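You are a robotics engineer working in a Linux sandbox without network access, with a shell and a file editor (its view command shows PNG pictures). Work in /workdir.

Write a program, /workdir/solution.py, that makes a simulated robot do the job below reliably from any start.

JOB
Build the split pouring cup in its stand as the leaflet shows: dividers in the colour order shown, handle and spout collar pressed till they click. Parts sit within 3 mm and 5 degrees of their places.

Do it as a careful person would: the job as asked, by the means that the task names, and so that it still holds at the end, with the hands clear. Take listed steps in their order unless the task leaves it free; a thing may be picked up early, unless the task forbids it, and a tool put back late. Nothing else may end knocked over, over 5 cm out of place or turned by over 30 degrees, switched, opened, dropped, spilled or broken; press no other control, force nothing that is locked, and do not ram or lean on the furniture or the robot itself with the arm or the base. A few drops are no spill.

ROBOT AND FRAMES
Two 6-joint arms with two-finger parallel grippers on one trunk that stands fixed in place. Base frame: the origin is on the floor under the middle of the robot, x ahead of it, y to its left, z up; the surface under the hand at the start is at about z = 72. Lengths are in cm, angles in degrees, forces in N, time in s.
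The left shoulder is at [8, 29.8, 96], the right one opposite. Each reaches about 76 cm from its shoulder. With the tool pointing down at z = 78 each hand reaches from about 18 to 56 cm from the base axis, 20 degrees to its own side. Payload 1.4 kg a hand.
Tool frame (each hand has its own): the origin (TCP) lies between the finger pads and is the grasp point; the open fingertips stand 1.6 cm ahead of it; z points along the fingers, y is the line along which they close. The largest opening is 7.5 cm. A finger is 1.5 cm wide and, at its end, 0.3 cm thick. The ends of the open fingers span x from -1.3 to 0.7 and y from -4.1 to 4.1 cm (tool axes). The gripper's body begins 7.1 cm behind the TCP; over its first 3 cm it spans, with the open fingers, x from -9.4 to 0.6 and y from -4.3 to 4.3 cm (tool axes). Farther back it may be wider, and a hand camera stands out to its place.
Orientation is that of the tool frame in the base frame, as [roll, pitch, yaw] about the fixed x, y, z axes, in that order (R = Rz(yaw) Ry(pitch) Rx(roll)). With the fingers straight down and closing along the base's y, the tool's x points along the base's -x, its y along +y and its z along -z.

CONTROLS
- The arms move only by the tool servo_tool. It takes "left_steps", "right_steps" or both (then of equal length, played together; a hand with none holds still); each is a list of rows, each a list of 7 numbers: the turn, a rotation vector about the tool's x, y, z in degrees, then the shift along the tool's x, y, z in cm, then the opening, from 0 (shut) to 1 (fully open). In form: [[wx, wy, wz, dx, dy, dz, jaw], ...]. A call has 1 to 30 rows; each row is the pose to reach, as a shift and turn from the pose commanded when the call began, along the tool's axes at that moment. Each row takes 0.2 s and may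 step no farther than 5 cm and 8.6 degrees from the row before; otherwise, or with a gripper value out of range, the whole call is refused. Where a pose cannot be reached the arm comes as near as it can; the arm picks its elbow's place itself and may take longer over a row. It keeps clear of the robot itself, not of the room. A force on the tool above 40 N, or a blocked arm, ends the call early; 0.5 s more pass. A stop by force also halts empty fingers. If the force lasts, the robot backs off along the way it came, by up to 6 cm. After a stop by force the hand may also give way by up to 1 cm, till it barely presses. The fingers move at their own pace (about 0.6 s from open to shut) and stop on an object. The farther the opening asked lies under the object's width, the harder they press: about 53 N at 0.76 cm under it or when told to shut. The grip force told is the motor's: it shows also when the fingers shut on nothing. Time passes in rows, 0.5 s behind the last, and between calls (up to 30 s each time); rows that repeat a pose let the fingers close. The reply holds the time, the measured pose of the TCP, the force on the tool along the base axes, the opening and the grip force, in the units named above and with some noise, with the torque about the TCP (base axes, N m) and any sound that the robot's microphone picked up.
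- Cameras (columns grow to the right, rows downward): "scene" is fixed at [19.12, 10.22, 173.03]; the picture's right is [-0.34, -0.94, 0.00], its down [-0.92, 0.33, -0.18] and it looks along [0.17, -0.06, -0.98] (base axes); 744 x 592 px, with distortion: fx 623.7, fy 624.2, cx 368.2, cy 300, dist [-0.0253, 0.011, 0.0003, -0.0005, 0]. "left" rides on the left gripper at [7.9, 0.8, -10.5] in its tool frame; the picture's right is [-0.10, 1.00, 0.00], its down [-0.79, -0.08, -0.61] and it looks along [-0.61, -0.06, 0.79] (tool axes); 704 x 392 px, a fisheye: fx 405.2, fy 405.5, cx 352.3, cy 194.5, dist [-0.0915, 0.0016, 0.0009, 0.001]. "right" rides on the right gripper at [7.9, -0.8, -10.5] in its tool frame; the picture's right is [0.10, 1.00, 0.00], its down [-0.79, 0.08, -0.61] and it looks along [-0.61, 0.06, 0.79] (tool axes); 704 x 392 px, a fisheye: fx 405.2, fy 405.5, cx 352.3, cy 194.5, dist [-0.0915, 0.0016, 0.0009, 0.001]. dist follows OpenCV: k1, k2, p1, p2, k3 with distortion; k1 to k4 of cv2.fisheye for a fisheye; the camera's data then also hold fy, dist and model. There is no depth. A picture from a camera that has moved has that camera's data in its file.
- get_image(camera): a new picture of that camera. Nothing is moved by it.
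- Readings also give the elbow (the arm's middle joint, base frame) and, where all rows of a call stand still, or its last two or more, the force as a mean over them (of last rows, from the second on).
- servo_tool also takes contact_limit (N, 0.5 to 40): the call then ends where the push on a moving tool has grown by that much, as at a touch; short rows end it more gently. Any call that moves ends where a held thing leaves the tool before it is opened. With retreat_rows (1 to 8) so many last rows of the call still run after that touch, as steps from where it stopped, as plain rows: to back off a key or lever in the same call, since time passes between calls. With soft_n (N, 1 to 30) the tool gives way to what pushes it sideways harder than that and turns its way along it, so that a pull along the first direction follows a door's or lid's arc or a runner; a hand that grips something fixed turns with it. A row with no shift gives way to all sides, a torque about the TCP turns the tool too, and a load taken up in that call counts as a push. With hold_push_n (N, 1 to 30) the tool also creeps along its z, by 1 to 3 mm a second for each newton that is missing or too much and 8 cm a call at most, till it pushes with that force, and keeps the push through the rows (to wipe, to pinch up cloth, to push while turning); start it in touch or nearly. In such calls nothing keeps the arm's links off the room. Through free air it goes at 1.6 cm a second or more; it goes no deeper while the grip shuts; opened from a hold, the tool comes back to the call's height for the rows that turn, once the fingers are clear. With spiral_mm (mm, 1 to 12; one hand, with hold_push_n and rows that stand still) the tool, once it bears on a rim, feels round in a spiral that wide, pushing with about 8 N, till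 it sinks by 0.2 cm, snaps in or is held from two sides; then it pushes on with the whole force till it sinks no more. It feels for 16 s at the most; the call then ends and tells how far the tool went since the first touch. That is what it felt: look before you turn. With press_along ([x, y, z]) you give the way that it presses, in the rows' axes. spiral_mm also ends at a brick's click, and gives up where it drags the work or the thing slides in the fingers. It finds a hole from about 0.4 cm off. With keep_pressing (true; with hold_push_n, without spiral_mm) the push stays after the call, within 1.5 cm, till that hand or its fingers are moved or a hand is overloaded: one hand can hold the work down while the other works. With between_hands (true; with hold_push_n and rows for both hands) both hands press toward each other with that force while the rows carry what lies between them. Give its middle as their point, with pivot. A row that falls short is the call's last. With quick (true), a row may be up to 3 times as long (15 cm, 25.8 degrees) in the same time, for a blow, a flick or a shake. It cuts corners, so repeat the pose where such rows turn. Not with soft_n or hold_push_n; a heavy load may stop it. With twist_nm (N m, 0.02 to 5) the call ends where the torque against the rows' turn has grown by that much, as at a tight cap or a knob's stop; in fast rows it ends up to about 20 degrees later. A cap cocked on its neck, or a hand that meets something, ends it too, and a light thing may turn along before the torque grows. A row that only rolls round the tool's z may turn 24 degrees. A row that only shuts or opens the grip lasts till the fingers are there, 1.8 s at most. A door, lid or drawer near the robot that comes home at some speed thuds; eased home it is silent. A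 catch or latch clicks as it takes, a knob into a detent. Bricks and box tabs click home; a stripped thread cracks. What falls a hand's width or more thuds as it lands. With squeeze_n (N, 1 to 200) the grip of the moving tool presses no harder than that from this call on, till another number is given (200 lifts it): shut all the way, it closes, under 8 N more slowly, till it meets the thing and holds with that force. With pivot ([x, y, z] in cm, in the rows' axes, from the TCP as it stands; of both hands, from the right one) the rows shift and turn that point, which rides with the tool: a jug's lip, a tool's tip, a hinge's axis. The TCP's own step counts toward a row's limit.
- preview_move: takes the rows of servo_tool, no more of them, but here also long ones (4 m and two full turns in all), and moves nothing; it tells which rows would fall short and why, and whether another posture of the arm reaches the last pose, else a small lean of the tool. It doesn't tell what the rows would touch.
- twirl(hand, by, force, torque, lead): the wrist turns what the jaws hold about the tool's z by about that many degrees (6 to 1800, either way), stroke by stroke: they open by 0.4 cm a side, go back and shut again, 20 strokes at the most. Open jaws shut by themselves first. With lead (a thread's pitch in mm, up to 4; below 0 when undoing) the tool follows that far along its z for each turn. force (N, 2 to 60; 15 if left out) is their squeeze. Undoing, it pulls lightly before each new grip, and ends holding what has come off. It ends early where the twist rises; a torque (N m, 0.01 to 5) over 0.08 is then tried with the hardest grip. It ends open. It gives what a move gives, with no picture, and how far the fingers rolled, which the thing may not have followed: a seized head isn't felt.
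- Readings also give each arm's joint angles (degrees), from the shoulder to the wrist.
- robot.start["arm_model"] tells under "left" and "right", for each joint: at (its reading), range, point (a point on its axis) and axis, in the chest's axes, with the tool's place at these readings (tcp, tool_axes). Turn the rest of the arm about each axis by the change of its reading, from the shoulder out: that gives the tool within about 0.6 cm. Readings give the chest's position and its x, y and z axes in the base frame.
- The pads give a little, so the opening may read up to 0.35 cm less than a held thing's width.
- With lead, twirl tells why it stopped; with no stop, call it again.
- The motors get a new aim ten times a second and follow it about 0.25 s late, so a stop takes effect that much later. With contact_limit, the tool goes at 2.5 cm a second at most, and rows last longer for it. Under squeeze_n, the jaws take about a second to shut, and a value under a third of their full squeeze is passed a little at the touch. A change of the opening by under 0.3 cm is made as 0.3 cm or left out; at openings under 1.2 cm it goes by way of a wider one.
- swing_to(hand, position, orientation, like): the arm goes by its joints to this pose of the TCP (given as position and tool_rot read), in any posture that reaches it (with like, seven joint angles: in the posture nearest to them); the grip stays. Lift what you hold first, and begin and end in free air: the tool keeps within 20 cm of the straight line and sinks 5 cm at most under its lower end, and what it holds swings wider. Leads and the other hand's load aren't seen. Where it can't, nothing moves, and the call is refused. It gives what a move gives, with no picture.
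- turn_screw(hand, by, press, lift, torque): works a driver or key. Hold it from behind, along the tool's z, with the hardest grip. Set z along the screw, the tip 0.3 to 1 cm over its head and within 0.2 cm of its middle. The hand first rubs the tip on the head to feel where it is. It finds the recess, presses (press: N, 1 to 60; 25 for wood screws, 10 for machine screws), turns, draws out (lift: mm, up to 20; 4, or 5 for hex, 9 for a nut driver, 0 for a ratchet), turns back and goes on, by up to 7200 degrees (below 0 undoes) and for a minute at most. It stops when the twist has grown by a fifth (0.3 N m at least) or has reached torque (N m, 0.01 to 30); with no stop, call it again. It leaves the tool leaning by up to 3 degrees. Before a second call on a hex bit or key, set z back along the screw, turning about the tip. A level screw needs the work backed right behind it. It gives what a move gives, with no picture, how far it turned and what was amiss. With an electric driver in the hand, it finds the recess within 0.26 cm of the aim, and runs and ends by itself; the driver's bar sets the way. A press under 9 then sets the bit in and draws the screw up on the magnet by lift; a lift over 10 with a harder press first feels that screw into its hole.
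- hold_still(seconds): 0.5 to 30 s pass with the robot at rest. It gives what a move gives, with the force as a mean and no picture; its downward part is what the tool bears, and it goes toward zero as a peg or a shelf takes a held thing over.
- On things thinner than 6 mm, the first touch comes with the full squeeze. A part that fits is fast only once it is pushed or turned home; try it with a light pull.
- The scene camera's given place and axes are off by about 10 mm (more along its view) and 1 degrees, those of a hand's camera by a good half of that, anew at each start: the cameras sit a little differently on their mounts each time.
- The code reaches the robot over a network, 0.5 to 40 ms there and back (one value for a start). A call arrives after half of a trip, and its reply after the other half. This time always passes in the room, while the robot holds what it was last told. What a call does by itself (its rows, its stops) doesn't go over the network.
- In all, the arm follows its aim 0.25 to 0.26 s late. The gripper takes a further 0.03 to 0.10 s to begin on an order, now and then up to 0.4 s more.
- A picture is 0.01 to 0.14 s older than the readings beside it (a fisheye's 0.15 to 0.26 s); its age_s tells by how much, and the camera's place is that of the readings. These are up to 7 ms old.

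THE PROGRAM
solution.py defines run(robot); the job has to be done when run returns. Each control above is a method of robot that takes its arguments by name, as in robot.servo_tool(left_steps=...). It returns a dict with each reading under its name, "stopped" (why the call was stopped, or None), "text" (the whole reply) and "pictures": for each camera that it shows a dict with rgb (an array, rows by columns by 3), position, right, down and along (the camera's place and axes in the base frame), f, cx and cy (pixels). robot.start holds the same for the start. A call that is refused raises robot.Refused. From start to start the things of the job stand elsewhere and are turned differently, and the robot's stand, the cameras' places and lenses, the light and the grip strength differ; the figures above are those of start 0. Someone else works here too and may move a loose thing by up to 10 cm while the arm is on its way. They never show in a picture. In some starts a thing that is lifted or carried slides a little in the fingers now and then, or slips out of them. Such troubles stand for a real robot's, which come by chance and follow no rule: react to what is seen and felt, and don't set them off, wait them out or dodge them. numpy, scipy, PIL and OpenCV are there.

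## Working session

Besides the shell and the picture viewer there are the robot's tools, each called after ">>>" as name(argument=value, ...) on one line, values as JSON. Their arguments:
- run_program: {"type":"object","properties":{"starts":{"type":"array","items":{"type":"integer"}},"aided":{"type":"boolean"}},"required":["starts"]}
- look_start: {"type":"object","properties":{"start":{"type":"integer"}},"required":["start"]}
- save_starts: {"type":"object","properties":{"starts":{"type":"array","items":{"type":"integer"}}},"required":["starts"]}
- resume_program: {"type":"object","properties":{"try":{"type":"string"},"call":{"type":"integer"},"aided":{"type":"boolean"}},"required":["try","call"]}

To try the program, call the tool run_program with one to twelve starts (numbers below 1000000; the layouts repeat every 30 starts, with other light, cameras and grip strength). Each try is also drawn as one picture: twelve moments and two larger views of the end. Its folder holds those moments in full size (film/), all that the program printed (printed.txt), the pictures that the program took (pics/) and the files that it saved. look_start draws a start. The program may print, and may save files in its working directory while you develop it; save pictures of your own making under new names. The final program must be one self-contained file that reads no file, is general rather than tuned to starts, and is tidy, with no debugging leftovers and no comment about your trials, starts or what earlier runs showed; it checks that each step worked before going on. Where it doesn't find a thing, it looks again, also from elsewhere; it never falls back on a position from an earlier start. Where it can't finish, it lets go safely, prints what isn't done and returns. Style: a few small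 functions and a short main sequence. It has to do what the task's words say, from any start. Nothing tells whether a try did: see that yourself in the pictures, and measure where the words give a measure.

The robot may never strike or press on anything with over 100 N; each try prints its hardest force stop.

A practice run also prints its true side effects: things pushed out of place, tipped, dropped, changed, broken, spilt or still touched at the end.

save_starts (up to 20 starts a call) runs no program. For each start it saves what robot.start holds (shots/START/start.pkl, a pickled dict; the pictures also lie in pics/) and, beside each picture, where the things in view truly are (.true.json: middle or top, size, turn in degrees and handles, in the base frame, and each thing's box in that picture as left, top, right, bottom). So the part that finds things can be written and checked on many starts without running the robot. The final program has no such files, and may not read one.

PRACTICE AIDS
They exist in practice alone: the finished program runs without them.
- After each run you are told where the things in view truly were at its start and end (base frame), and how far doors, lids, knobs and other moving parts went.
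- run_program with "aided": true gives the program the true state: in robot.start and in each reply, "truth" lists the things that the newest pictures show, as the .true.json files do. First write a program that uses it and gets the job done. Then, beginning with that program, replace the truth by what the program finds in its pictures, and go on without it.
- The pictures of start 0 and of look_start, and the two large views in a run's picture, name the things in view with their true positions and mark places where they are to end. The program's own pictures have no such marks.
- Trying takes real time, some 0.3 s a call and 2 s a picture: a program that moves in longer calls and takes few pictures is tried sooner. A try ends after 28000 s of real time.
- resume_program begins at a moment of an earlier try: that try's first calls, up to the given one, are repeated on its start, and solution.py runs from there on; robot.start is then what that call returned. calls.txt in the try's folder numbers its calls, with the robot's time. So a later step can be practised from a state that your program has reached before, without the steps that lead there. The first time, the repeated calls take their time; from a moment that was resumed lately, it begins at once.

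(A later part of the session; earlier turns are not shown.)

```bash
cd /workdir && ls -la . src dev && wc -l src/*.py && cat src/a_*.py src/b_*.py
```

```text
.:
total 52
drwxr-xr-x 12 agent agent 4096 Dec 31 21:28 .
drwxr-xr-x 22 root  root  4096 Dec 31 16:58 ..
drwxr-xr-x  3 agent agent 4096 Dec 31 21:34 dev
drwxr-xr-x  2 agent agent 4096 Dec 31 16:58 pics
drwxr-xr-x 43 agent agent 4096 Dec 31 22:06 runs
drwxr-xr-x 32 agent agent 4096 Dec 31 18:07 shots
-rw-r--r--  1 agent agent  804 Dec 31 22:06 solution.py
drwxr-xr-x  2 agent agent 4096 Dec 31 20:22 src
drwxr-xr-x  2 agent agent 4096 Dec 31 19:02 src_old
drwxr-xr-x  2 agent agent 4096 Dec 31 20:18 src_v2
drwxr-xr-x  2 agent agent 4096 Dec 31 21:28 src_v3
drwxr-xr-x  3 agent agent 4096 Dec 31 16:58 start0
drwxr-xr-x  2 agent agent 4096 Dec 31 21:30 v

dev:
total 264
drwxr-xr-x  3 agent agent 4096 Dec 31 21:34 .
drwxr-xr-x 12 agent agent 4096 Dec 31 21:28 ..
drwxr-xr-x  2 agent agent 4096 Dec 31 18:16 __pycache__
-rw-r--r--  1 agent agent 1940 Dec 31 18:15 cam.py
-rw-r--r--  1 agent agent  440 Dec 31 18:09 crop.py
-rw-r--r--  1 agent agent 5977 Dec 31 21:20 env.py
-rw-r--r--  1 agent agent 9784 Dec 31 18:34 fit.py
-rw-r--r--  1 agent agent 2007 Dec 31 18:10 kin.py
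-rw-r--r--  1 agent agent 4600 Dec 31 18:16 lib0.py
-rw-r--r--  1 agent agent  614 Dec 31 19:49 logs.py
-rw-r--r--  1 agent agent 1060 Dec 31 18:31 m_body.py
-rw-r--r--  1 agent agent 1019 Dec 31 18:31 m_body2.py
-rw-r--r--  1 agent agent  935 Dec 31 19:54 m_c.py
-rw-r--r--  1 agent agent 1262 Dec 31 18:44 m_collar.py
-rw-r--r--  1 agent agent  838 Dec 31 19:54 m_d.py
-rw-r--r--  1 agent agent 1753 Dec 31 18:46 m_err.py
-rw-r--r--  1 agent agent 1621 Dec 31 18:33 m_fing.py
-rw-r--r--  1 agent agent 4331 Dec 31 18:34 m_fing2.py
-rw-r--r--  1 agent agent 1548 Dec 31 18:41 m_gauge.py
-rw-r--r--  1 agent agent 1613 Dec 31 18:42 m_gauge2.py
-rw-r--r--  1 agent agent  929 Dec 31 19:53 m_h.py
-rw-r--r--  1 agent agent  889 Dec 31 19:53 m_h2.py
-rw-r--r--  1 agent agent 2080 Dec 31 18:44 m_hold.py
-rw-r--r--  1 agent agent  706 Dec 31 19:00 m_k.py
-rw-r--r--  1 agent agent 1030 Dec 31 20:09 m_leaf.py
-rw-r--r--  1 agent agent 1631 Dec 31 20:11 m_leaf2.py
-rw-r--r--  1 agent agent  855 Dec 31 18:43 m_stand.py
-rw-r--r--  1 agent agent  831 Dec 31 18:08 mont.py
-rw-r--r--  1 agent agent 1043 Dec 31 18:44 old.py
-rw-r--r--  1 agent agent 2450 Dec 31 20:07 s_insert.py
-rw-r--r--  1 agent agent 1092 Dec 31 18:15 sheet.py
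-rw-r--r--  1 agent agent 1129 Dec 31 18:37 show.py
-rw-r--r--  1 agent agent 3979 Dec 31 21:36 sim.py
-rw-r--r--  1 agent agent 1044 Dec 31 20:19 surv.py
-rw-r--r--  1 agent agent  877 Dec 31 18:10 t1.py
-rw-r--r--  1 agent agent  812 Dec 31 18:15 t2.py
-rw-r--r--  1 agent agent  319 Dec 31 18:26 t3.py
-rw-r--r--  1 agent agent  364 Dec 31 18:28 t4.py
-rw-r--r--  1 agent agent  402 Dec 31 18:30 t5.py
-rw-r--r--  1 agent agent  698 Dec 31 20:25 t_f2.py
-rw-r--r--  1 agent agent  593 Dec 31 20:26 t_find.py
-rw-r--r--  1 agent agent  659 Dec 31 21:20 t_g.py
-rw-r--r--  1 agent agent  378 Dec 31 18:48 t_ik.py
-rw-r--r--  1 agent agent 1056 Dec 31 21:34 t_plan.py
-rw-r--r--  1 agent agent  826 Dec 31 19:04 t_plan2.py
-rw-r--r--  1 agent agent 1044 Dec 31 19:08 t_plan3.py
-rw-r--r--  1 agent agent  865 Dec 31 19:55 t_rep.py
-rw-r--r--  1 agent agent  605 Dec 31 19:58 t_route.py
-rw-r--r--  1 agent agent  729 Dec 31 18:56 t_s2.py
-rw-r--r--  1 agent agent  950 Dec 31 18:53 t_search.py
-rw-r--r--  1 agent agent 1331 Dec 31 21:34 t_tab.py
-rw-r--r--  1 agent agent 1044 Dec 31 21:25 t_two.py
-rw-r--r--  1 agent agent  826 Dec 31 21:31 t_why.py
-rw-r--r--  1 agent agent 1060 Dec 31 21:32 t_why2.py
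-rw-r--r--  1 agent agent 1173 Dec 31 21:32 t_why3.py
-rw-r--r--  1 agent agent  807 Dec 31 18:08 tab.py
-rw-r--r--  1 agent agent  242 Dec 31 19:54 v_c.py
-rw-r--r--  1 agent agent  243 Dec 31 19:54 v_d.py
-rw-r--r--  1 agent agent  211 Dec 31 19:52 v_h.py
-rw-r--r--  1 agent agent  248 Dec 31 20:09 v_s.py
-rw-r--r--  1 agent agent  183 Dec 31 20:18 v_s2.py

src:
total 92
drwxr-xr-x  2 agent agent  4096 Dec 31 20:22 .
drwxr-xr-x 12 agent agent  4096 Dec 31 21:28 ..
-rw-r--r--  1 agent agent  5712 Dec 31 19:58 a_geometry.py
-rw-r--r--  1 agent agent  5523 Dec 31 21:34 b_models.py
-rw-r--r--  1 agent agent 11244 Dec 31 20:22 c_vision.py
-rw-r--r--  1 agent agent  8946 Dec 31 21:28 d_arm.py
-rw-r--r--  1 agent agent 12449 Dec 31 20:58 e_bench.py
-rw-r--r--  1 agent agent  6943 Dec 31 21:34 f_survey.py
-rw-r--r--  1 agent agent  6158 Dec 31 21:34 g_plan.py
-rw-r--r--  1 agent agent  9755 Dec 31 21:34 h_handle.py
  147 src/a_geometry.py
   97 src/b_models.py
  202 src/c_vision.py
  179 src/d_arm.py
  220 src/e_bench.py
  123 src/f_survey.py
  103 src/g_plan.py
  219 src/h_handle.py
 1290 total
import functools
import itertools

import cv2
import numpy as np
from numpy.linalg import inv, norm
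from scipy.optimize import least_squares
from scipy.sparse.csgraph import dijkstra
from scipy.spatial import ConvexHull
from scipy.spatial.transform import Rotation


# ---------------------------------------------------------------- geometry
# Poses are 4x4 matrices. A twist is a shift (cm) and a rotation vector (degrees).

SKEW = np.cross(np.eye(3), np.eye(3)[:, None]).reshape(3, 9)


def frame(position, axes):
    T = np.zeros(np.broadcast_shapes(np.shape(position)[:-1], axes.shape[:-2]) + (4, 4))
    T[..., :3, :3], T[..., :3, 3], T[..., 3, 3] = axes, position, 1
    return T


def pose(position=(0, 0, 0), rotation=(0, 0, 0)):
    vector = np.radians(rotation)
    cross = (vector @ SKEW).reshape(vector.shape[:-1] + (3, 3))
    angle = norm(vector, axis=-1)[..., None, None] + 1e-12
    return frame(position, np.eye(3) + np.sin(angle) / angle * cross + (1 - np.cos(angle)) / angle ** 2 * cross @ cross)


def turned(axis, angle):
    return pose(rotation=np.multiply.outer(angle, np.eye(3)[axis]))


def raised(height):
    return pose(np.multiply.outer(height, (0, 0, 1)))


def moved(twist):
    return pose(twist[..., :3], twist[..., 3:])


def twist_of(T):
    return np.concatenate([T[..., :3, 3], Rotation.from_matrix(T[..., :3, :3]).as_rotvec(degrees=True)], -1)


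def apply(T, points):
    shift = T[:3, 3] if T.ndim == 2 else T[..., None, :3, 3]
    return np.asarray(points, T.dtype) @ T[..., :3, :3].swapaxes(-1, -2) + shift


def yaw_of(T):
    return np.degrees(np.arctan2(T[..., 1, 0] - T[..., 0, 1], T[..., 0, 0] + T[..., 1, 1]))


def upright(T, pivot):
    """The pose T, set level about a point given in its own frame."""
    return pose(apply(T, pivot), (0, 0, yaw_of(T))) @ pose(-pivot)


def between(a, b, shares):
    """Poses along the straight way from a to b."""
    way = np.multiply.outer(shares, twist_of(inv(a) @ b))
    return a @ moved(way)


def unit(v):
    return v / (norm(v, axis=-1, keepdims=True) + 1e-12)


def spread(shift, angle):
    """Covariance of a twist with these standard deviations."""
    return np.diag(np.r_[np.ones(3) * shift, np.ones(3) * angle] ** 2)


def carried(cov, T):
    """Covariance of a twist, given in the frame that T maps from, in the frame it maps to."""
    A = np.kron(np.eye(2), T[:3, :3])
    A[:3, 3:] = np.radians(np.cross(T[:3, 3], T[:3, :3].T).T)
    return A @ cov @ A.T


def box(x0, x1, y0, y1, z0, z1):
    return np.array(list(itertools.product((x0, x1), (y0, y1), (z0, z1))), float)


def mirrored(axis, *solids):
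    return [s * np.where(np.arange(3) == axis, k, 1) for s in solids for k in (1, -1)]


class Shape:
    """A union of convex solids, with points along its edges."""

    def __init__(self, solids, tint=None, step=0.35):
        self.solids, self.tint = solids, tint
        planes, points, ways = [], [], []
        for corners in solids:
            hull = ConvexHull(corners)
            faces = hull.equations
            planes.append(faces[np.unique(faces.round(4) + 0, axis=0, return_index=True)[1]])
            for (i, k), j in np.ndenumerate(hull.neighbors):
                if j > i and faces[i, :3] @ faces[j, :3] < 0.985:
                    a, b = corners[np.delete(hull.simplices[i], k)]
                    n = max(1, round(norm(b - a) / step))
                    points += [a + (b - a) * (t + 0.5) / n for t in range(n)]
                    ways += [unit(b - a)] * n
        most = max(map(len, planes))
        self.planes = np.array([np.resize(p, (most, 4)) for p in planes], np.float32)
        points, ways = np.array(points), np.array(ways)
        u = unit(np.cross(ways, [0.31, 0.57, 0.76]))
        ring = [np.cos(a) * u + np.sin(a) * np.cross(ways, u) for a in np.arange(24) * np.pi / 12]
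        inside = sum(self.distance(points + 0.03 * r) < 1e-5 for r in ring)
        real = (inside != 12) & (inside < 22)
        self.points, self.ways = points[real], ways[real]
        self.corners = np.unique(np.vstack(solids), axis=0)
        self.probes = np.vstack([self.corners, self.points[::max(1, round(1.2 / step))]])
        self.centre = (self.corners.min(0) + self.corners.max(0)) / 2
        self.radius = norm(self.corners - self.centre, axis=1).max()

    def heights(self, points):
        flat = self.planes.reshape(-1, 4)
        values = flat[:, :3] @ np.float32(points).reshape(-1, 3).T + flat[:, 3:]
        return values.reshape(*self.planes.shape[:2], -1)

    def distance(self, points):
        """Lower bound of each point's distance from the shape; negative inside."""
        return self.heights(points).max(1).min(0)

    def hides(self, points, eye, grow=-0.01):
        a, b = self.heights(points) - grow, self.heights(eye) - grow
        crossing = a / (a - b + 1e-9)
        enter = np.where(a > b, crossing, 0).max(1)
        leave = np.where(a <= b, crossing, 1).min(1)
        return (np.maximum(enter, 0) < np.minimum(leave, 1)).any(0)


def clearance(parts, obstacles, most=5.0):
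    """The least distance, up to a bound, of parts from obstacles. Both are (shape, pose); a part has many poses."""
    least = np.full(len(parts[0][1]), most)
    for (shape, places), (other, place) in itertools.product(parts, obstacles):
        relative = np.float32(inv(place) @ places)
        near = np.flatnonzero((other.distance(apply(relative, [shape.centre])) < shape.radius + most) & (least > 0))
        if len(near):
            for a, b, T in ((shape, other, relative[near]), (other, shape, inv(relative[near]))):
                least[near] = np.minimum(least[near], b.distance(apply(T, a.probes)).reshape(len(near), -1).min(1))
    return least
# ---------------------------------------------------------------- shapes (cm)

GREY = (0.0, 0.0)
FINGER = ((1.6, -0.29, 0.34), (0.5, -1.64, 0.52), (-1.2, -3.2, 0.87), (-2.8, -4.63, 1.57),
          (-4.0, -6.16, 2.08), (-4.91, -8.45, 2.43), (-6.2, -9.4, 2.43))  # z, back, thickness


@functools.lru_cache(None)
def fingers(width):
    cuts = [[(x, y + width / 2, z) for x in (0.67, back) for y in (0.075 - 0.059 * z, thick)]
            for z, back, thick in FINGER]
    return Shape(mirrored(1, *(np.array(a + b) for a, b in zip(cuts, cuts[1:]))), GREY, 0.25)


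PALM = Shape([box(-9.4, 0.5, -4.6, 4.6, -10, -5.2)], step=9)
HAND = Shape([box(-9.4, 0.7, -4.7, 4.7, -10.5, -5.6), box(-7.8, -1, -3.4, 3.4, -21, -10.5),
              box(0.7, 7.5, -1.3, 1.3, -12.2, -10.3), box(6.8, 9.8, -2, 2, -12.6, -9.5)], step=2)
FOREARM_SHAPE = Shape([box(-4, 4, -4, 4, 8, 29)], step=4)
WRIST_SHAPE = Shape([box(-8.5, 3.5, -3.5, 3.5, -3, 11)], step=4)


def prism(corners, z0, z1):
    return np.array([(x, y, z) for x, y in corners for z in (z0, z1)], float)


def make_body():
    walls = (mirrored(0, box(5.75, 6, -2.7, 2.7, 0.17, 8.5)) + mirrored(1, box(-5.75, 5.75, 2.45, 2.7, 0.17, 8.5))
             + [box(-5.75, 5.75, -2.45, 2.45, 0.17, 0.42)])
    socket = mirrored(0, box(0.88, 1.13, -3.96, -2.7, 4, 6.58)) + [box(-0.88, 0.88, -3.96, -3.71, 4, 6.58)]
    return Shape(walls + socket, GREY)


def make_collar():
    ring = ([box(-6.25, 6.25, -2.95, -2.73, 0, 2.31), box(-6.25, 6.25, 2.73, 2.95, 0, 1.06)]
            + mirrored(0, box(6.02, 6.25, -2.73, 2.95, 0, 2.31), box(5.74, 6.02, -2.73, 2.73, 0.8, 1.06))
            + mirrored(1, box(-5.74, 5.74, 2.44, 2.73, 0.8, 1.06)))
    wing = np.vstack([prism([(6.25, 2.95), (6.1, 2.77)], 0.8, 2.31), prism([(1.69, 6.1), (1.3, 6.1)], 1.78, 2.79)])
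    tray = np.vstack([prism([(6.02, 2.95), (-6.02, 2.95)], 0.8, 1.06), prism([(1.3, 6.1), (-1.3, 6.1)], 1.78, 2.06)])
    return Shape(ring + mirrored(0, wing) + [tray], SLATE)


def bevelled(bevel, *bounds):
    return np.vstack([box(*(bounds + bevel * np.repeat(1 - axis, 2) * np.tile((1, -1), 3))) for axis in np.eye(3)])


def make_handle():
    peg = np.vstack([box(-0.8, 0.8, -0.4, 0.4, 0.3, 2.4), box(-0.62, 0.62, -0.22, 0.22, 0, 0)])
    return Shape([peg, bevelled(0.14, -0.8, 0.8, -4.6, 0.4, 2.4, 3.38),
                  bevelled(0.18, -0.8, 0.8, -4.6, -3.4, -2.6, 2.5)], SLATE, 0.3)


def make_divider(tint):
    plate = np.vstack([box(-0.15, 0.15, -2.35, 2.35, 0.4, 7.9), box(-0.05, 0.05, -1.95, 1.95, 0, 0)])
    return Shape([plate, box(-0.15, 0.15, -1.3, 1.3, 7.9, 9.9)], tint)


SLATE, WOOD = (-0.19, 0.1), (0.19, -0.27)
TINTS = {'teal': (-1.15, 0.04), 'blue': (-0.7, 0.6), 'red': (1.15, -0.18), 'yellow': (0.2, -1.3), 'purple': (0.34, 0.68)}
SHAPES = {
    'body': make_body(),
    'collar': make_collar(),
    'stand': Shape([box(-7.6, 7.6, -4.26, 4.26, 0, 0.85), box(-6.7, 6.7, 2.83, 3.42, 0.85, 3.9)] + mirrored(
        0, box(6.18, 6.7, -3.38, 2.83, 0.85, 2.3), box(3.54, 6.18, -3.38, -2.84, 0.85, 2.3)), GREY),
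    'holder': Shape([box(-11.8, 11.8, -3.6, 3.6, 0, 2.56), box(8.12, 10.48, 1.28, 2.92, 2.56, 8.2)], WOOD),
    'handle': make_handle(),
    'leaflet': Shape([np.array([(x, y, z) for x in (-21, 21) for y, z in ((0, 0), (14, 26.5), (19, 0))])], GREY, 1),
    **{colour: make_divider(tint) for colour, tint in TINTS.items()},
}

SHEET = turned(0, 62)  # the leaflet's face, and on it the outlines of its bolder drawings
PRINT = Shape([apply(SHEET, prism(outline, -0.05, 0)) for outline in (
    [(-19.4, 18.3), (-17.1, 21.3), (-11, 19.5), (-10.5, 17.9), (-12.6, 15.9)],
    [(-8.4, 22.2), (-6.5, 23.2), (-1.5, 21.8), (-1.6, 17.5), (-8.3, 17.5)],
    [(-9.5, 16.3), (-8.3, 17.5), (-1.6, 17.5), (-0.4, 16.8), (-2.5, 14.2)],
    [(-7, 10.6), (-4, 12.2), (-1, 12.4), (2.1, 9.8), (2, 4.8), (-6.8, 5.2)],
    [(-8.4, 3.9), (-6.8, 5.2), (2, 4.8), (3.4, 4.3), (0.6, 1.2)],
    [(7, 3.8), (7, 10.1), (18.2, 10.1), (18.2, 3.8)],
    [(12.1, 1.1), (13.2, 1.1), (13.2, 3.8), (12.1, 3.8)],
    [(-19.3, 27.3), (7.4, 27.3), (7.4, 29.1), (-19.3, 29.1)])], GREY, 0.8)
SWATCHES = apply(SHEET, [[(3.35 + 0.85 * k, 21.5 - 0.2 * k + up, 0) for up in (-0.6, 0, 0.6)]
                         + [(1.12 * k - 4.5, 10.5 - 0.34 * k + up, 0) for up in (-0.2, 0.2)] for k in range(5)])

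TABLE = 72.0
FURNITURE = [(Shape([box(0, 130, -70, 90, -5, 0)], step=200), raised(TABLE)),
             (Shape([box(-17, 16.5, -45, 45, 81.5, 88.5)], step=5), np.eye(4))]  # the table and the robot's chest
GROUND = (-38, -23.5), (15, 11)  # the bare table top, in the frame of the stand that is fixed on it
SLOTS = [pose((x, 0, 0.6)) for x in (-9.8, -6.2, -2.6, 1.0, 4.6)]  # in the holder
TAB = np.array([(0, y, z) for y in (-0.7, 0, 0.7) for z in (8.6, 9.4)])  # points on a divider's top
POST = pose((9.3, 2.1, 5.65))
HALF_SPACE = Shape([box(-150, 150, 0, 50, -80, 80)], step=400)
UNSEEN = [(Shape([box(17, 130, -70, 90, 0, 27)], step=200), raised(TABLE))] + [
    (HALF_SPACE, turned(2, heading - 90) @ pose((0, 61, 100))) for heading in (-45, 0, 45)]  # until looked at
PATCH = Shape([box(x - 1, x + 1, y - 1, y + 1, 0, 6) for x in (-11, 0, 11) for y in (-11, 0, 11)], step=2)
LEVELS = {'stand': TABLE + 0.3, 'holder': TABLE, 'body': TABLE, 'collar': TABLE, 'leaflet': TABLE}
BODY_SEAT, HANDLE_SEAT, COLLAR_SEAT = raised(0.85), pose((0, -3.2, 4.18)), raised(7.7)
ENTRIES = {'body': 1.45, 'handle': 2.4, 'collar': 0.8, **dict.fromkeys(TINTS, 8.08)}  # how far a part goes in
GROOVES = [pose((1.9 * k, 0, 0.42)) for k in range(-2, 3)]
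```

```bash
cd /workdir && cat src/c_*.py src/d_*.py
```

```text
# ---------------------------------------------------------------- vision

class Picture:
    """A fisheye picture of a hand camera."""

    def __init__(self, data, arm):
        self.arm, self.reading = arm, arm.reading
        self.rgb = np.float32(data['rgb'])
        self.size = np.array(self.rgb.shape[1::-1])
        self.focal = np.array([data['f'], data['fy']], np.float32)
        self.centre = np.array([data['cx'], data['cy']], np.float32)
        self.lens = np.float32(data['dist'])
        self.light = cv2.GaussianBlur((self.rgb / 128) ** 2.2, (0, 0), 0.5)
        logs = np.log(cv2.GaussianBlur(self.rgb, (0, 0), 0.9) + 8)
        chroma = logs[..., ::2] - logs[..., 1:2]
        grey = norm(chroma, axis=2) < np.percentile(norm(chroma, axis=2), 60)
        self.chroma = chroma - np.median(chroma[grey], axis=0)
        self.blockers, self.around, self.maps = [], [], {}

    @property
    def tool(self):
        return self.arm.forward(self.reading + self.arm.offsets)

    def project(self, points):
        r = np.hypot(points[..., 0], points[..., 1]) + 1e-9
        angle = np.arctan2(r, points[..., 2])
        bent = angle * (1 + angle ** 2 * np.polyval(self.lens[::-1], angle ** 2))
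        return points[..., :2] * (bent / r)[..., None] * self.focal + self.centre

    def likeness(self, tint):
        """How well each pixel matches a colour, from 0 to 1."""
        if tint is None:
            return np.ones(self.rgb.shape[:2], np.float32)
        if tint not in self.maps:
            off = self.chroma - np.float32(tint)
            along = off @ np.float32(unit(np.array(tint)))
            across = ((off ** 2).sum(2) - along ** 2) / (0.08 + 0.2 * norm(tint)) ** 2
            along /= 0.6 * norm(tint) + 0.03
            self.maps[tint] = np.exp(-0.5 * (across ** 2 + along ** 4)).astype(np.float32)
        return self.maps[tint]

    def edge_maps(self, tint):
        """For twelve directions, at half size: how near an edge of a thing of that colour is."""
        if ('edges', tint) not in self.maps:
            soft = cv2.GaussianBlur(self.rgb, (0, 0), 1.2)
            gx, gy = cv2.Sobel(soft, -1, 1, 0) / 8, cv2.Sobel(soft, -1, 0, 1) / 8
            xx, xy, yy = (cv2.GaussianBlur(p.mean(2), (0, 0), 1) for p in (gx * gx, gx * gy, gy * gy))
            strength = 1 - np.exp(-(np.hypot(xx - yy, 2 * xy) ** 0.5 - 0.5).clip(0) / 2)
            strength *= cv2.dilate(self.likeness(tint), np.ones((5, 5)))
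            strength, angle = strength[::2, ::2], 0.5 * np.arctan2(2 * xy, xx - yy)[::2, ::2]
            maps = np.array([
                cv2.GaussianBlur(cv2.dilate(strength * np.cos(angle - a) ** 16, np.ones((3, 3))), (0, 0), 1.3)
                for a in np.float32(np.arange(12) * np.pi / 12)])
            self.maps['edges', tint] = np.pad(maps - maps.mean(0), ((0, 0), (1, 1), (1, 1)))
        return self.maps['edges', tint]

    def visible(self, shape, T, blockers=()):
        """Indices of the shape's edge points in plain view; T maps it into the camera's frame."""
        points = apply(T, shape.points)
        pixels = self.project(points)
        seen = np.flatnonzero((points[:, 2] > 1) & ((pixels > 3) & (pixels < self.size - 4)).all(1))
        seen = seen[self.unhidden(points[seen], [b for b in [*self.blockers, *blockers] if b[0] is not shape])]
        return seen[~shape.hides(shape.points[seen], inv(T)[:3, 3])]

    def unhidden(self, points, blockers):
        seen = np.arange(len(points))
        for shape, place in blockers:
            back = inv(place)
            seen = seen[~shape.hides(apply(back, points[seen]), back[:3, 3], 0.08)]
        return seen

    def outline(self, shape, T, seen):
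        """Pixels and normals of these edge points."""
        pixels = self.project(apply(T, shape.points[seen]))
        along = unit(self.project(apply(T, shape.points[seen] + 0.01 * shape.ways[seen])) - pixels)
        return pixels, along[:, ::-1] * [-1, 1]

    def sides(self, shape, T, seen):
        """Whether the shape's colour is to be expected on either side of these edge points."""
        if shape.tint == GREY:
            return np.zeros((2, len(seen), 1), bool)
        eye = inv(T)[:3, 3]
        rays = shape.points[seen] - eye
        across = unit(np.cross(rays, shape.ways[seen])) * 0.3 / self.focal[0]
        return np.array([shape.hides(eye + 90 * (unit(rays) + k * across), eye, 0) for k in (-1, 1)])[..., None]

    def edges(self, pixels, normals, reach, likeness, sides):
        """Offsets and strengths of the clearest edges met along each normal."""
        steps = np.arange(-reach - 2, reach + 2.1, 0.5)
        sideways = np.arange(-4, 5, 2)[:, None] * normals[:, None, None, ::-1] * [1, -1]
        grid = pixels[:, None, None] + steps[:, None, None] * normals[:, None, None] + sideways
        grid = np.float32(grid).reshape(len(pixels), -1, 2)
        light, match = (
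            cv2.remap(image, grid, None, cv2.INTER_CUBIC, borderMode=cv2.BORDER_REPLICATE)
            .reshape(len(pixels), len(steps), 5, -1).mean(2) for image in (self.light, likeness))
        slope = norm(light[:, 2:] - light[:, :-2], axis=2)
        a, b, c = slope[:, 2:-4], slope[:, 3:-3], slope[:, 4:-2]
        contrast = 34 * b / (light[:, 4:-4].max(2).clip(0) + 0.01) ** 0.55
        strength = (1 - np.exp(-(contrast - 0.7).clip(0) / 2.5)) * (b >= a) * (b > c)
        match = np.array([match[:, :-8, 0], match[:, 8:, 0]]).clip(0, 1)
        strength *= np.where(sides.any(0), np.where(sides, match, 1 - 0.6 * match).min(0), match.max(0))
        offsets = steps[4:-4] + 0.25 * (a - c) / np.minimum(a - 2 * b + c, -1e-6)
        best = np.argsort(-strength, axis=1)[:, :2 + int(reach) // 2]
        return np.take_along_axis(offsets, best, 1), np.take_along_axis(strength, best, 1)


def linearise(picture, shape, T, blockers, reach):
    """Edge offsets round the shape's outline, and how a twist of the shape changes them."""
    seen = picture.visible(shape, T, blockers)
    if len(seen) < 4:
        return np.zeros((1, 6)), np.zeros((1, 2 + int(reach) // 2)), np.zeros((1, 2 + int(reach) // 2))
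    pixels, normals = picture.outline(shape, T, seen)
    shifted = [picture.project(apply(T @ moved(d), shape.points[seen])) for d in 0.01 * np.eye(6)]
    slopes = np.stack([((s - pixels) * normals).sum(1) / 0.01 for s in shifted], 1)
    return (slopes, *picture.edges(pixels, normals, reach, picture.likeness(shape.tint), picture.sides(shape, T, seen)))


def align(slopes, offsets, strengths, starts, mean, cov, widths):
    """Lets each starting twist settle on the edges; gives the best one, its information and score."""
    prior, x = inv(cov), starts
    outer = (slopes[:, :, None] * slopes[:, None, :]).reshape(len(slopes), -1)
    for width in widths:
        pull = strengths * np.exp(-0.5 * ((offsets - (x @ slopes.T)[..., None]) / width) ** 2)
        share = pull / (pull.sum(2, keepdims=True) + 0.3) / (2 * width) ** 2
        info = (share.sum(2) @ outer).reshape(-1, 6, 6)
        x = np.linalg.solve(info + prior, ((share * offsets).sum(2) @ slopes + prior @ mean)[..., None])[..., 0]
    support = pull.max(2).sum(1)
    best = np.argmax(support - (((x - mean) @ prior) * (x - mean)).sum(1))
    return x[best], info[best] + prior, support[best]


class Sighting:
    """A fitted pose, its covariance, and how many of the edge points in view bear it out."""

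    def __init__(self, T, cov, support=0.0, count=0):
        self.T, self.cov, self.support, self.count, self.score = T, cov, support, count, support / max(count, 20)


def fit(shape, views, guess, cov, start=None):
    """Fits a shape to pictures. A view is (picture, map from the guess's frame to the camera, blockers)."""
    T, random = guess if start is None else start, np.random.default_rng(0)
    for reach, tries, widths in ((9, 40, (2.5, 2, 2, 1.5, 1.5, 1.2, 1, 1)), (4, 12, (1.5, 1.2, 1, 1, 0.8, 0.8)),
                                 (2, 1, (0.8, 0.7, 0.7, 0.7))):
        parts = [linearise(picture, shape, to_camera @ T, blockers, reach) for picture, to_camera, blockers in views]
        slopes, offsets, strengths = (np.vstack(p) for p in zip(*parts))
        near = inv(inv(cov) + slopes.T @ slopes / len(slopes) * 20 / reach ** 2)
        starts = random.multivariate_normal(np.zeros(6), near, tries) * (np.arange(tries) > 0)[:, None]
        x, info, support = align(slopes, offsets, strengths, starts, twist_of(inv(T) @ guess), cov, widths)
        T = T @ moved(x)
    return Sighting(T, inv(info), support, len(slopes))


def rank(shape, view, T, moves):
    """A rough score for each of many small moves of the shape from the pose T."""
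    picture, to_camera, blockers = view
    seen = picture.visible(shape, to_camera @ T, blockers)
    if len(seen) < 10:
        return np.zeros(len(moves))
    some = seen[::1 + len(seen) // 120]
    normals = picture.outline(shape, to_camera @ T, some)[1]
    channel = np.round(np.arctan2(normals[:, 1], normals[:, 0]) * 12 / np.pi).astype(int) % 12
    points = apply(np.float32(to_camera @ T @ moves), shape.points[some])
    maps = picture.edge_maps(shape.tint)
    cells = (picture.project(points) / 2 + 1.5).astype(int).clip(0, np.array(maps.shape[:0:-1]) - 1)
    return maps[channel, cells[..., 1], cells[..., 0]].mean(1) * len(seen) ** 0.5


def scatter(cov, count, seed=0):
    twists = np.random.default_rng(seed).multivariate_normal(np.zeros(6), cov, count)
    return moved(twists * (np.arange(count) > 0)[:, None])


def locate(shape, views, guess, cov, tries=4):
    """Like fit, for a guess that may be off by many pixels."""
    moves, found = scatter(cov * 1.5, 5000), []
    for k in np.argsort(-sum(rank(shape, view, guess, moves) for view in views))[:tries]:
        T = guess @ moves[k]
        for seed, shrink in enumerate((0.2, 0.05)):
            closer = scatter(cov * shrink, 600, seed)
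            T = T @ closer[np.argmax(sum(rank(shape, view, T, closer) for view in views))]
        found.append(fit(shape, views, guess, cov, start=T))
    return max(found, key=lambda sighting: sighting.support)


def search(shape, view, near, radius, yaws):
    """The likeliest poses of a shape that stands on the table within a radius of a place."""
    picture, to_camera, _ = view
    cells = np.arange(-(radius // 8), radius // 8 + 1) * 8
    grid = pose([(x, y, 0) for x in np.arange(-6, 6.1) for y in np.arange(-6, 6.1) if np.hypot(x, y) < 5.7])
    rough = []
    for x, y in itertools.product(near[0] + cells, near[1] + cells):
        middle = apply(to_camera, (x, y, TABLE + shape.centre[2]))
        if norm(middle) < 70 and (abs(picture.project(middle) / picture.size - 0.5) < 0.55).all():
            for T in pose((x, y, TABLE)) @ turned(2, yaws):
                scores = rank(shape, view, T, grid)
                rough.append((scores.max(), T @ grid[scores.argmax()]))
    distinct = []
    for _, T in sorted(rough, key=lambda r: -r[0])[:80]:
        if all(norm(twist_of(inv(T) @ other) / [3, 3, 3, 20, 20, 20]) > 1 for other in distinct):
            distinct.append(T)
    found = [locate(shape, [view], T, spread((0.8, 0.8, 1), (2.5, 2.5, 4)), 1) for T in distinct[:8]]
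    return sorted(found, key=lambda sighting: -sighting.support * sighting.score)
# ---------------------------------------------------------------- arms
# Joints: heading, shoulder, elbow, wrist pitch, wrist yaw, roll (degrees).

UPPER_ARM, FOREARM, ELBOW_BEND, WRIST_LINK = 26.4, 25.22, 13.76, 7.39
WRIST = np.array([-4.4, 0, -16.62])
LINKS = np.array([(0, 0, 0), (2, 0, 0), (0, 0, UPPER_ARM), (0, 0, FOREARM), (0, 0, WRIST_LINK), (0, 0, 0)])
AXES = np.array([(0, 0, 1), (0, 1, 0), (0, 1, 0), (0, 1, 0), (-1, 0, 0), (0, 0, -1)])
LOWEST, HIGHEST = np.array([-110, -40, 30, -70, -65, -115]), np.array([110, 105, 150, 76, 65, 115])
FRICTION = np.array([0.2, 0.75, 0.45, 0.5, 0.28, 0.3])  # degrees by which a joint trails its command
STIFFNESS = np.radians([8000, 8000, 8000, 1000, 1000, 1000])  # N cm per degree
DOWN = turned(1, 180)
REST = np.array([0, -10, 95, 65, 0, 0])
OPENING = 7.5
MOUNTS = {'left': pose((7.95, 0.78, -10.48), (-28.45, -31.38, 91.78)),
          'right': pose((7.95, -0.78, -10.48), (-30.6, -27.7, 81.05))}


class Trouble(Exception):
    """A step did not work out."""


def chain(base, joints):
    """The pose of each link, and last of the tool."""
    links = [pose(base)]
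    for offset, axis, angle in zip(LINKS, AXES, np.moveaxis(joints + [0, 0, -ELBOW_BEND, ELBOW_BEND, 0, 0], -1, 0)):
        links.append(links[-1] @ pose(offset, np.multiply.outer(angle, axis)))
    return links[1:] + [links[-1] @ pose(-WRIST)]


def inverse(base, T):
    """Joint angles for tool poses. Out of reach, the elbow angle falls below its limit."""
    wrist = T[..., :3, 3] + T[..., :3, :3] @ WRIST - base
    heading = np.arctan2(wrist[..., 1], wrist[..., 0])
    c, s, M = np.cos(heading)[..., None], np.sin(heading)[..., None], T[..., :3, :3] * [-1, 1, -1]
    out, side = c * M[..., 0, :] + s * M[..., 1, :], c * M[..., 1, :] - s * M[..., 0, :]
    pitch = np.arctan2(out[..., 2], M[..., 2, 2]) + np.pi
    r = np.hypot(wrist[..., 0], wrist[..., 1]) - LINKS[1, 0] - WRIST_LINK * np.sin(pitch)
    z = wrist[..., 2] - WRIST_LINK * np.cos(pitch)
    cosine = (r ** 2 + z ** 2 - UPPER_ARM ** 2 - FOREARM ** 2) / (2 * UPPER_ARM * FOREARM)
    bend = np.arccos(cosine.clip(-1, 1)) - (cosine - 1).clip(0)
    shoulder = np.arctan2(r, z) - np.arctan2(FOREARM * np.sin(bend), UPPER_ARM + FOREARM * np.cos(bend))
    elbow = bend + np.radians(ELBOW_BEND)
    return np.degrees(np.stack([heading, shoulder, elbow, pitch - shoulder - elbow,
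                                -np.arcsin(side[..., 2].clip(-1, 1)), np.arctan2(side[..., 0], side[..., 1])], -1))


def slack(joints):
    """Degrees left to the nearest joint limit."""
    return np.minimum(joints - LOWEST, HIGHEST - joints).min(-1)


class Arm:
    """One arm, driven by joint angles that allow for its friction and for the errors of its readings."""

    def __init__(self, robot, side):
        self.robot, self.side = robot, side
        self.base = np.array([6, 30 if side == 'left' else -30, 96])
        self.offsets, self.sag, self.friction = np.zeros(6), np.zeros(6), FRICTION.copy()
        self.jaw, self.held, self.grip, self.clicked = OPENING, None, None, False
        self.note(robot.start)
        self.command = self.reading
        self.mount = self.find_mount(Picture(robot.start['pictures'][side], self))
        self.look(robot.start)

    def note(self, reply):
        self.text, self.width = reply['text'], reply[self.side + '_width']
        self.clicked |= 'snap' in self.text
        axes = Rotation.from_euler('xyz', reply[self.side + '_tool_rot'], degrees=True).as_matrix()
        self.reading = inverse(self.base, frame(reply[self.side + '_position'], axes))

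    def find_mount(self, picture):
        """How the camera sits, from the open fingers in its picture."""
        guess = inv(MOUNTS[self.side])
        views = [(picture, np.eye(4), [(PALM, guess)])]
        return inv(locate(fingers(OPENING), views, guess, carried(spread(0.5, 0.4), inv(guess))).T)

    @property
    def joints(self):
        return self.reading + self.offsets

    @property
    def tool(self):
        return self.forward(self.joints)

    def forward(self, joints):
        return chain(self.base, joints)[-1]

    def solve(self, T):
        return inverse(self.base, T)

    def hand(self, T, width=None):
        """The shapes that ride with the tool, and their poses."""
        parts = [(HAND, T), (fingers(round(self.width if width is None else width, 1)), T)]
        return parts + [(SHAPES[self.held], T @ inv(self.grip))] if self.held else parts

    def bulk(self, joints=None, width=None):
        links = chain(self.base, self.joints if joints is None else joints)
        return self.hand(links[-1], width) + [(FOREARM_SHAPE, links[2]), (WRIST_SHAPE, links[3])]

    def send(self, commands, **options):
        """Plays rows of joint commands. Gives the reason of a stop, if there was one."""
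        ends = np.array([self.command, *commands])
        tools = self.forward(ends)
        counts = 1 + norm(twist_of(inv(tools[:-1]) @ tools[1:]) / [4.5, 4.5, 4.5, 8, 8, 8], axis=1).astype(int)
        commands = np.vstack([np.linspace(a, b, n + 1)[1:] for a, b, n in zip(ends, ends[1:], counts)])
        for rows in np.split(commands, range(30, len(commands), 30)):
            steps = twist_of(inv(self.forward(self.command)) @ self.forward(rows))
            steps = [[*step[3:], *step[:3], self.jaw / OPENING] for step in steps.tolist()]
            reply = self.robot.servo_tool(**{self.side + '_steps': steps}, **options)
            self.note(reply)
            stopped = reply['stopped'] or ('out of reach' if 'out of reach' in self.text else None)
            self.command = self.reading if stopped else rows[-1]
            if stopped:
                return stopped

    def bearing(self, joints, force, point):
        """How far the commands must lie beyond the joint angles for a force at a point."""
        links = np.array(chain(self.base, joints)[:6])
        axes = (links[:, :3, :3] @ AXES[..., None])[..., 0]
        return np.cross(axes, point - links[:, :3, 3]) @ force / STIFFNESS

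    def follow(self, path, free=True, extra=0.0, **options):
        """Goes through joint angles. In free air it learns how far the joints trail."""
        way = ((path[-1] - self.joints) / 0.08).round().clip(-1, 1)
        commands = path - self.offsets + self.sag + way * self.friction + extra
        stopped = self.send([*commands, commands[-1]], **options)
        if free:
            short = (path[-1] - self.joints) * abs(way)
            if stopped or abs(short).max() > 3:
                self.send([self.reading + self.sag])
                raise Trouble(f'the {self.side} arm was held up')
            self.sag = (self.sag + 0.35 * short).clip(-1, 1)
            self.friction = (self.friction + 0.12 * short * way).clip(0.5 * FRICTION, 2 * FRICTION)
        return stopped

    def shares(self, a, b, pace):
        """Eased steps from one set of joint angles to another, of about so many cm a row at the most."""
        tools = self.forward(np.linspace(a, b, 9))
        steps = twist_of(inv(tools[:-1]) @ tools[1:])
        count = int(11 * max(norm(steps[:, :3], axis=1).max(), norm(steps[:, 3:], axis=1).max() / 1.8) / pace) + 1
        even = np.arange(1, count + 1) / count
        return even - 0.35 * np.sin(2 * np.pi * even) / (2 * np.pi)

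    def swing(self, joints):
        self.follow(self.joints + self.shares(self.joints, joints, 3.0)[:, None] * (joints - self.joints))

    def line(self, T, pace=1.5, **options):
        path = self.solve(between(self.tool, T, self.shares(self.joints, self.solve(T), pace)))
        if slack(path).min() < -8:
            raise Trouble(f'the {self.side} arm cannot reach')
        return self.follow(path, **options)

    def settle(self, T, tolerance=0.1, point=(0, 0, 0)):
        """Corrects until a point that rides with the tool is where the pose T puts it."""
        for _ in range(10):
            self.line(T)
            error = norm((apply(self.tool, point) - apply(T, point)) * [1, 1, 0.5])
            if error < tolerance:
                return
        if error > 0.4:
            raise Trouble(f'the {self.side} arm does not get to its place')

    def coax(self, T, point):
        """Like settle, where the tool may touch something: it insists only a little."""
        extra = np.zeros(6)
        for _ in range(4):
            self.line(T, free=False, extra=extra)
            if norm(apply(self.tool, point) - apply(T, point)) < 0.15:
                return
            extra = (extra + 0.6 * (self.solve(T) - self.joints)).clip(-0.7, 0.7)

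    def set_jaw(self, width, **options):
        self.jaw = width
        self.send([self.command] * 3, **options)

    def look(self, reply=None):
        self.picture = Picture((reply or self.robot.get_image(camera=self.side))['pictures'][self.side], self)
        self.picture.blockers = [(fingers(round(self.width, 1)), inv(self.mount)), (PALM, inv(self.mount))]
        return self.picture
```

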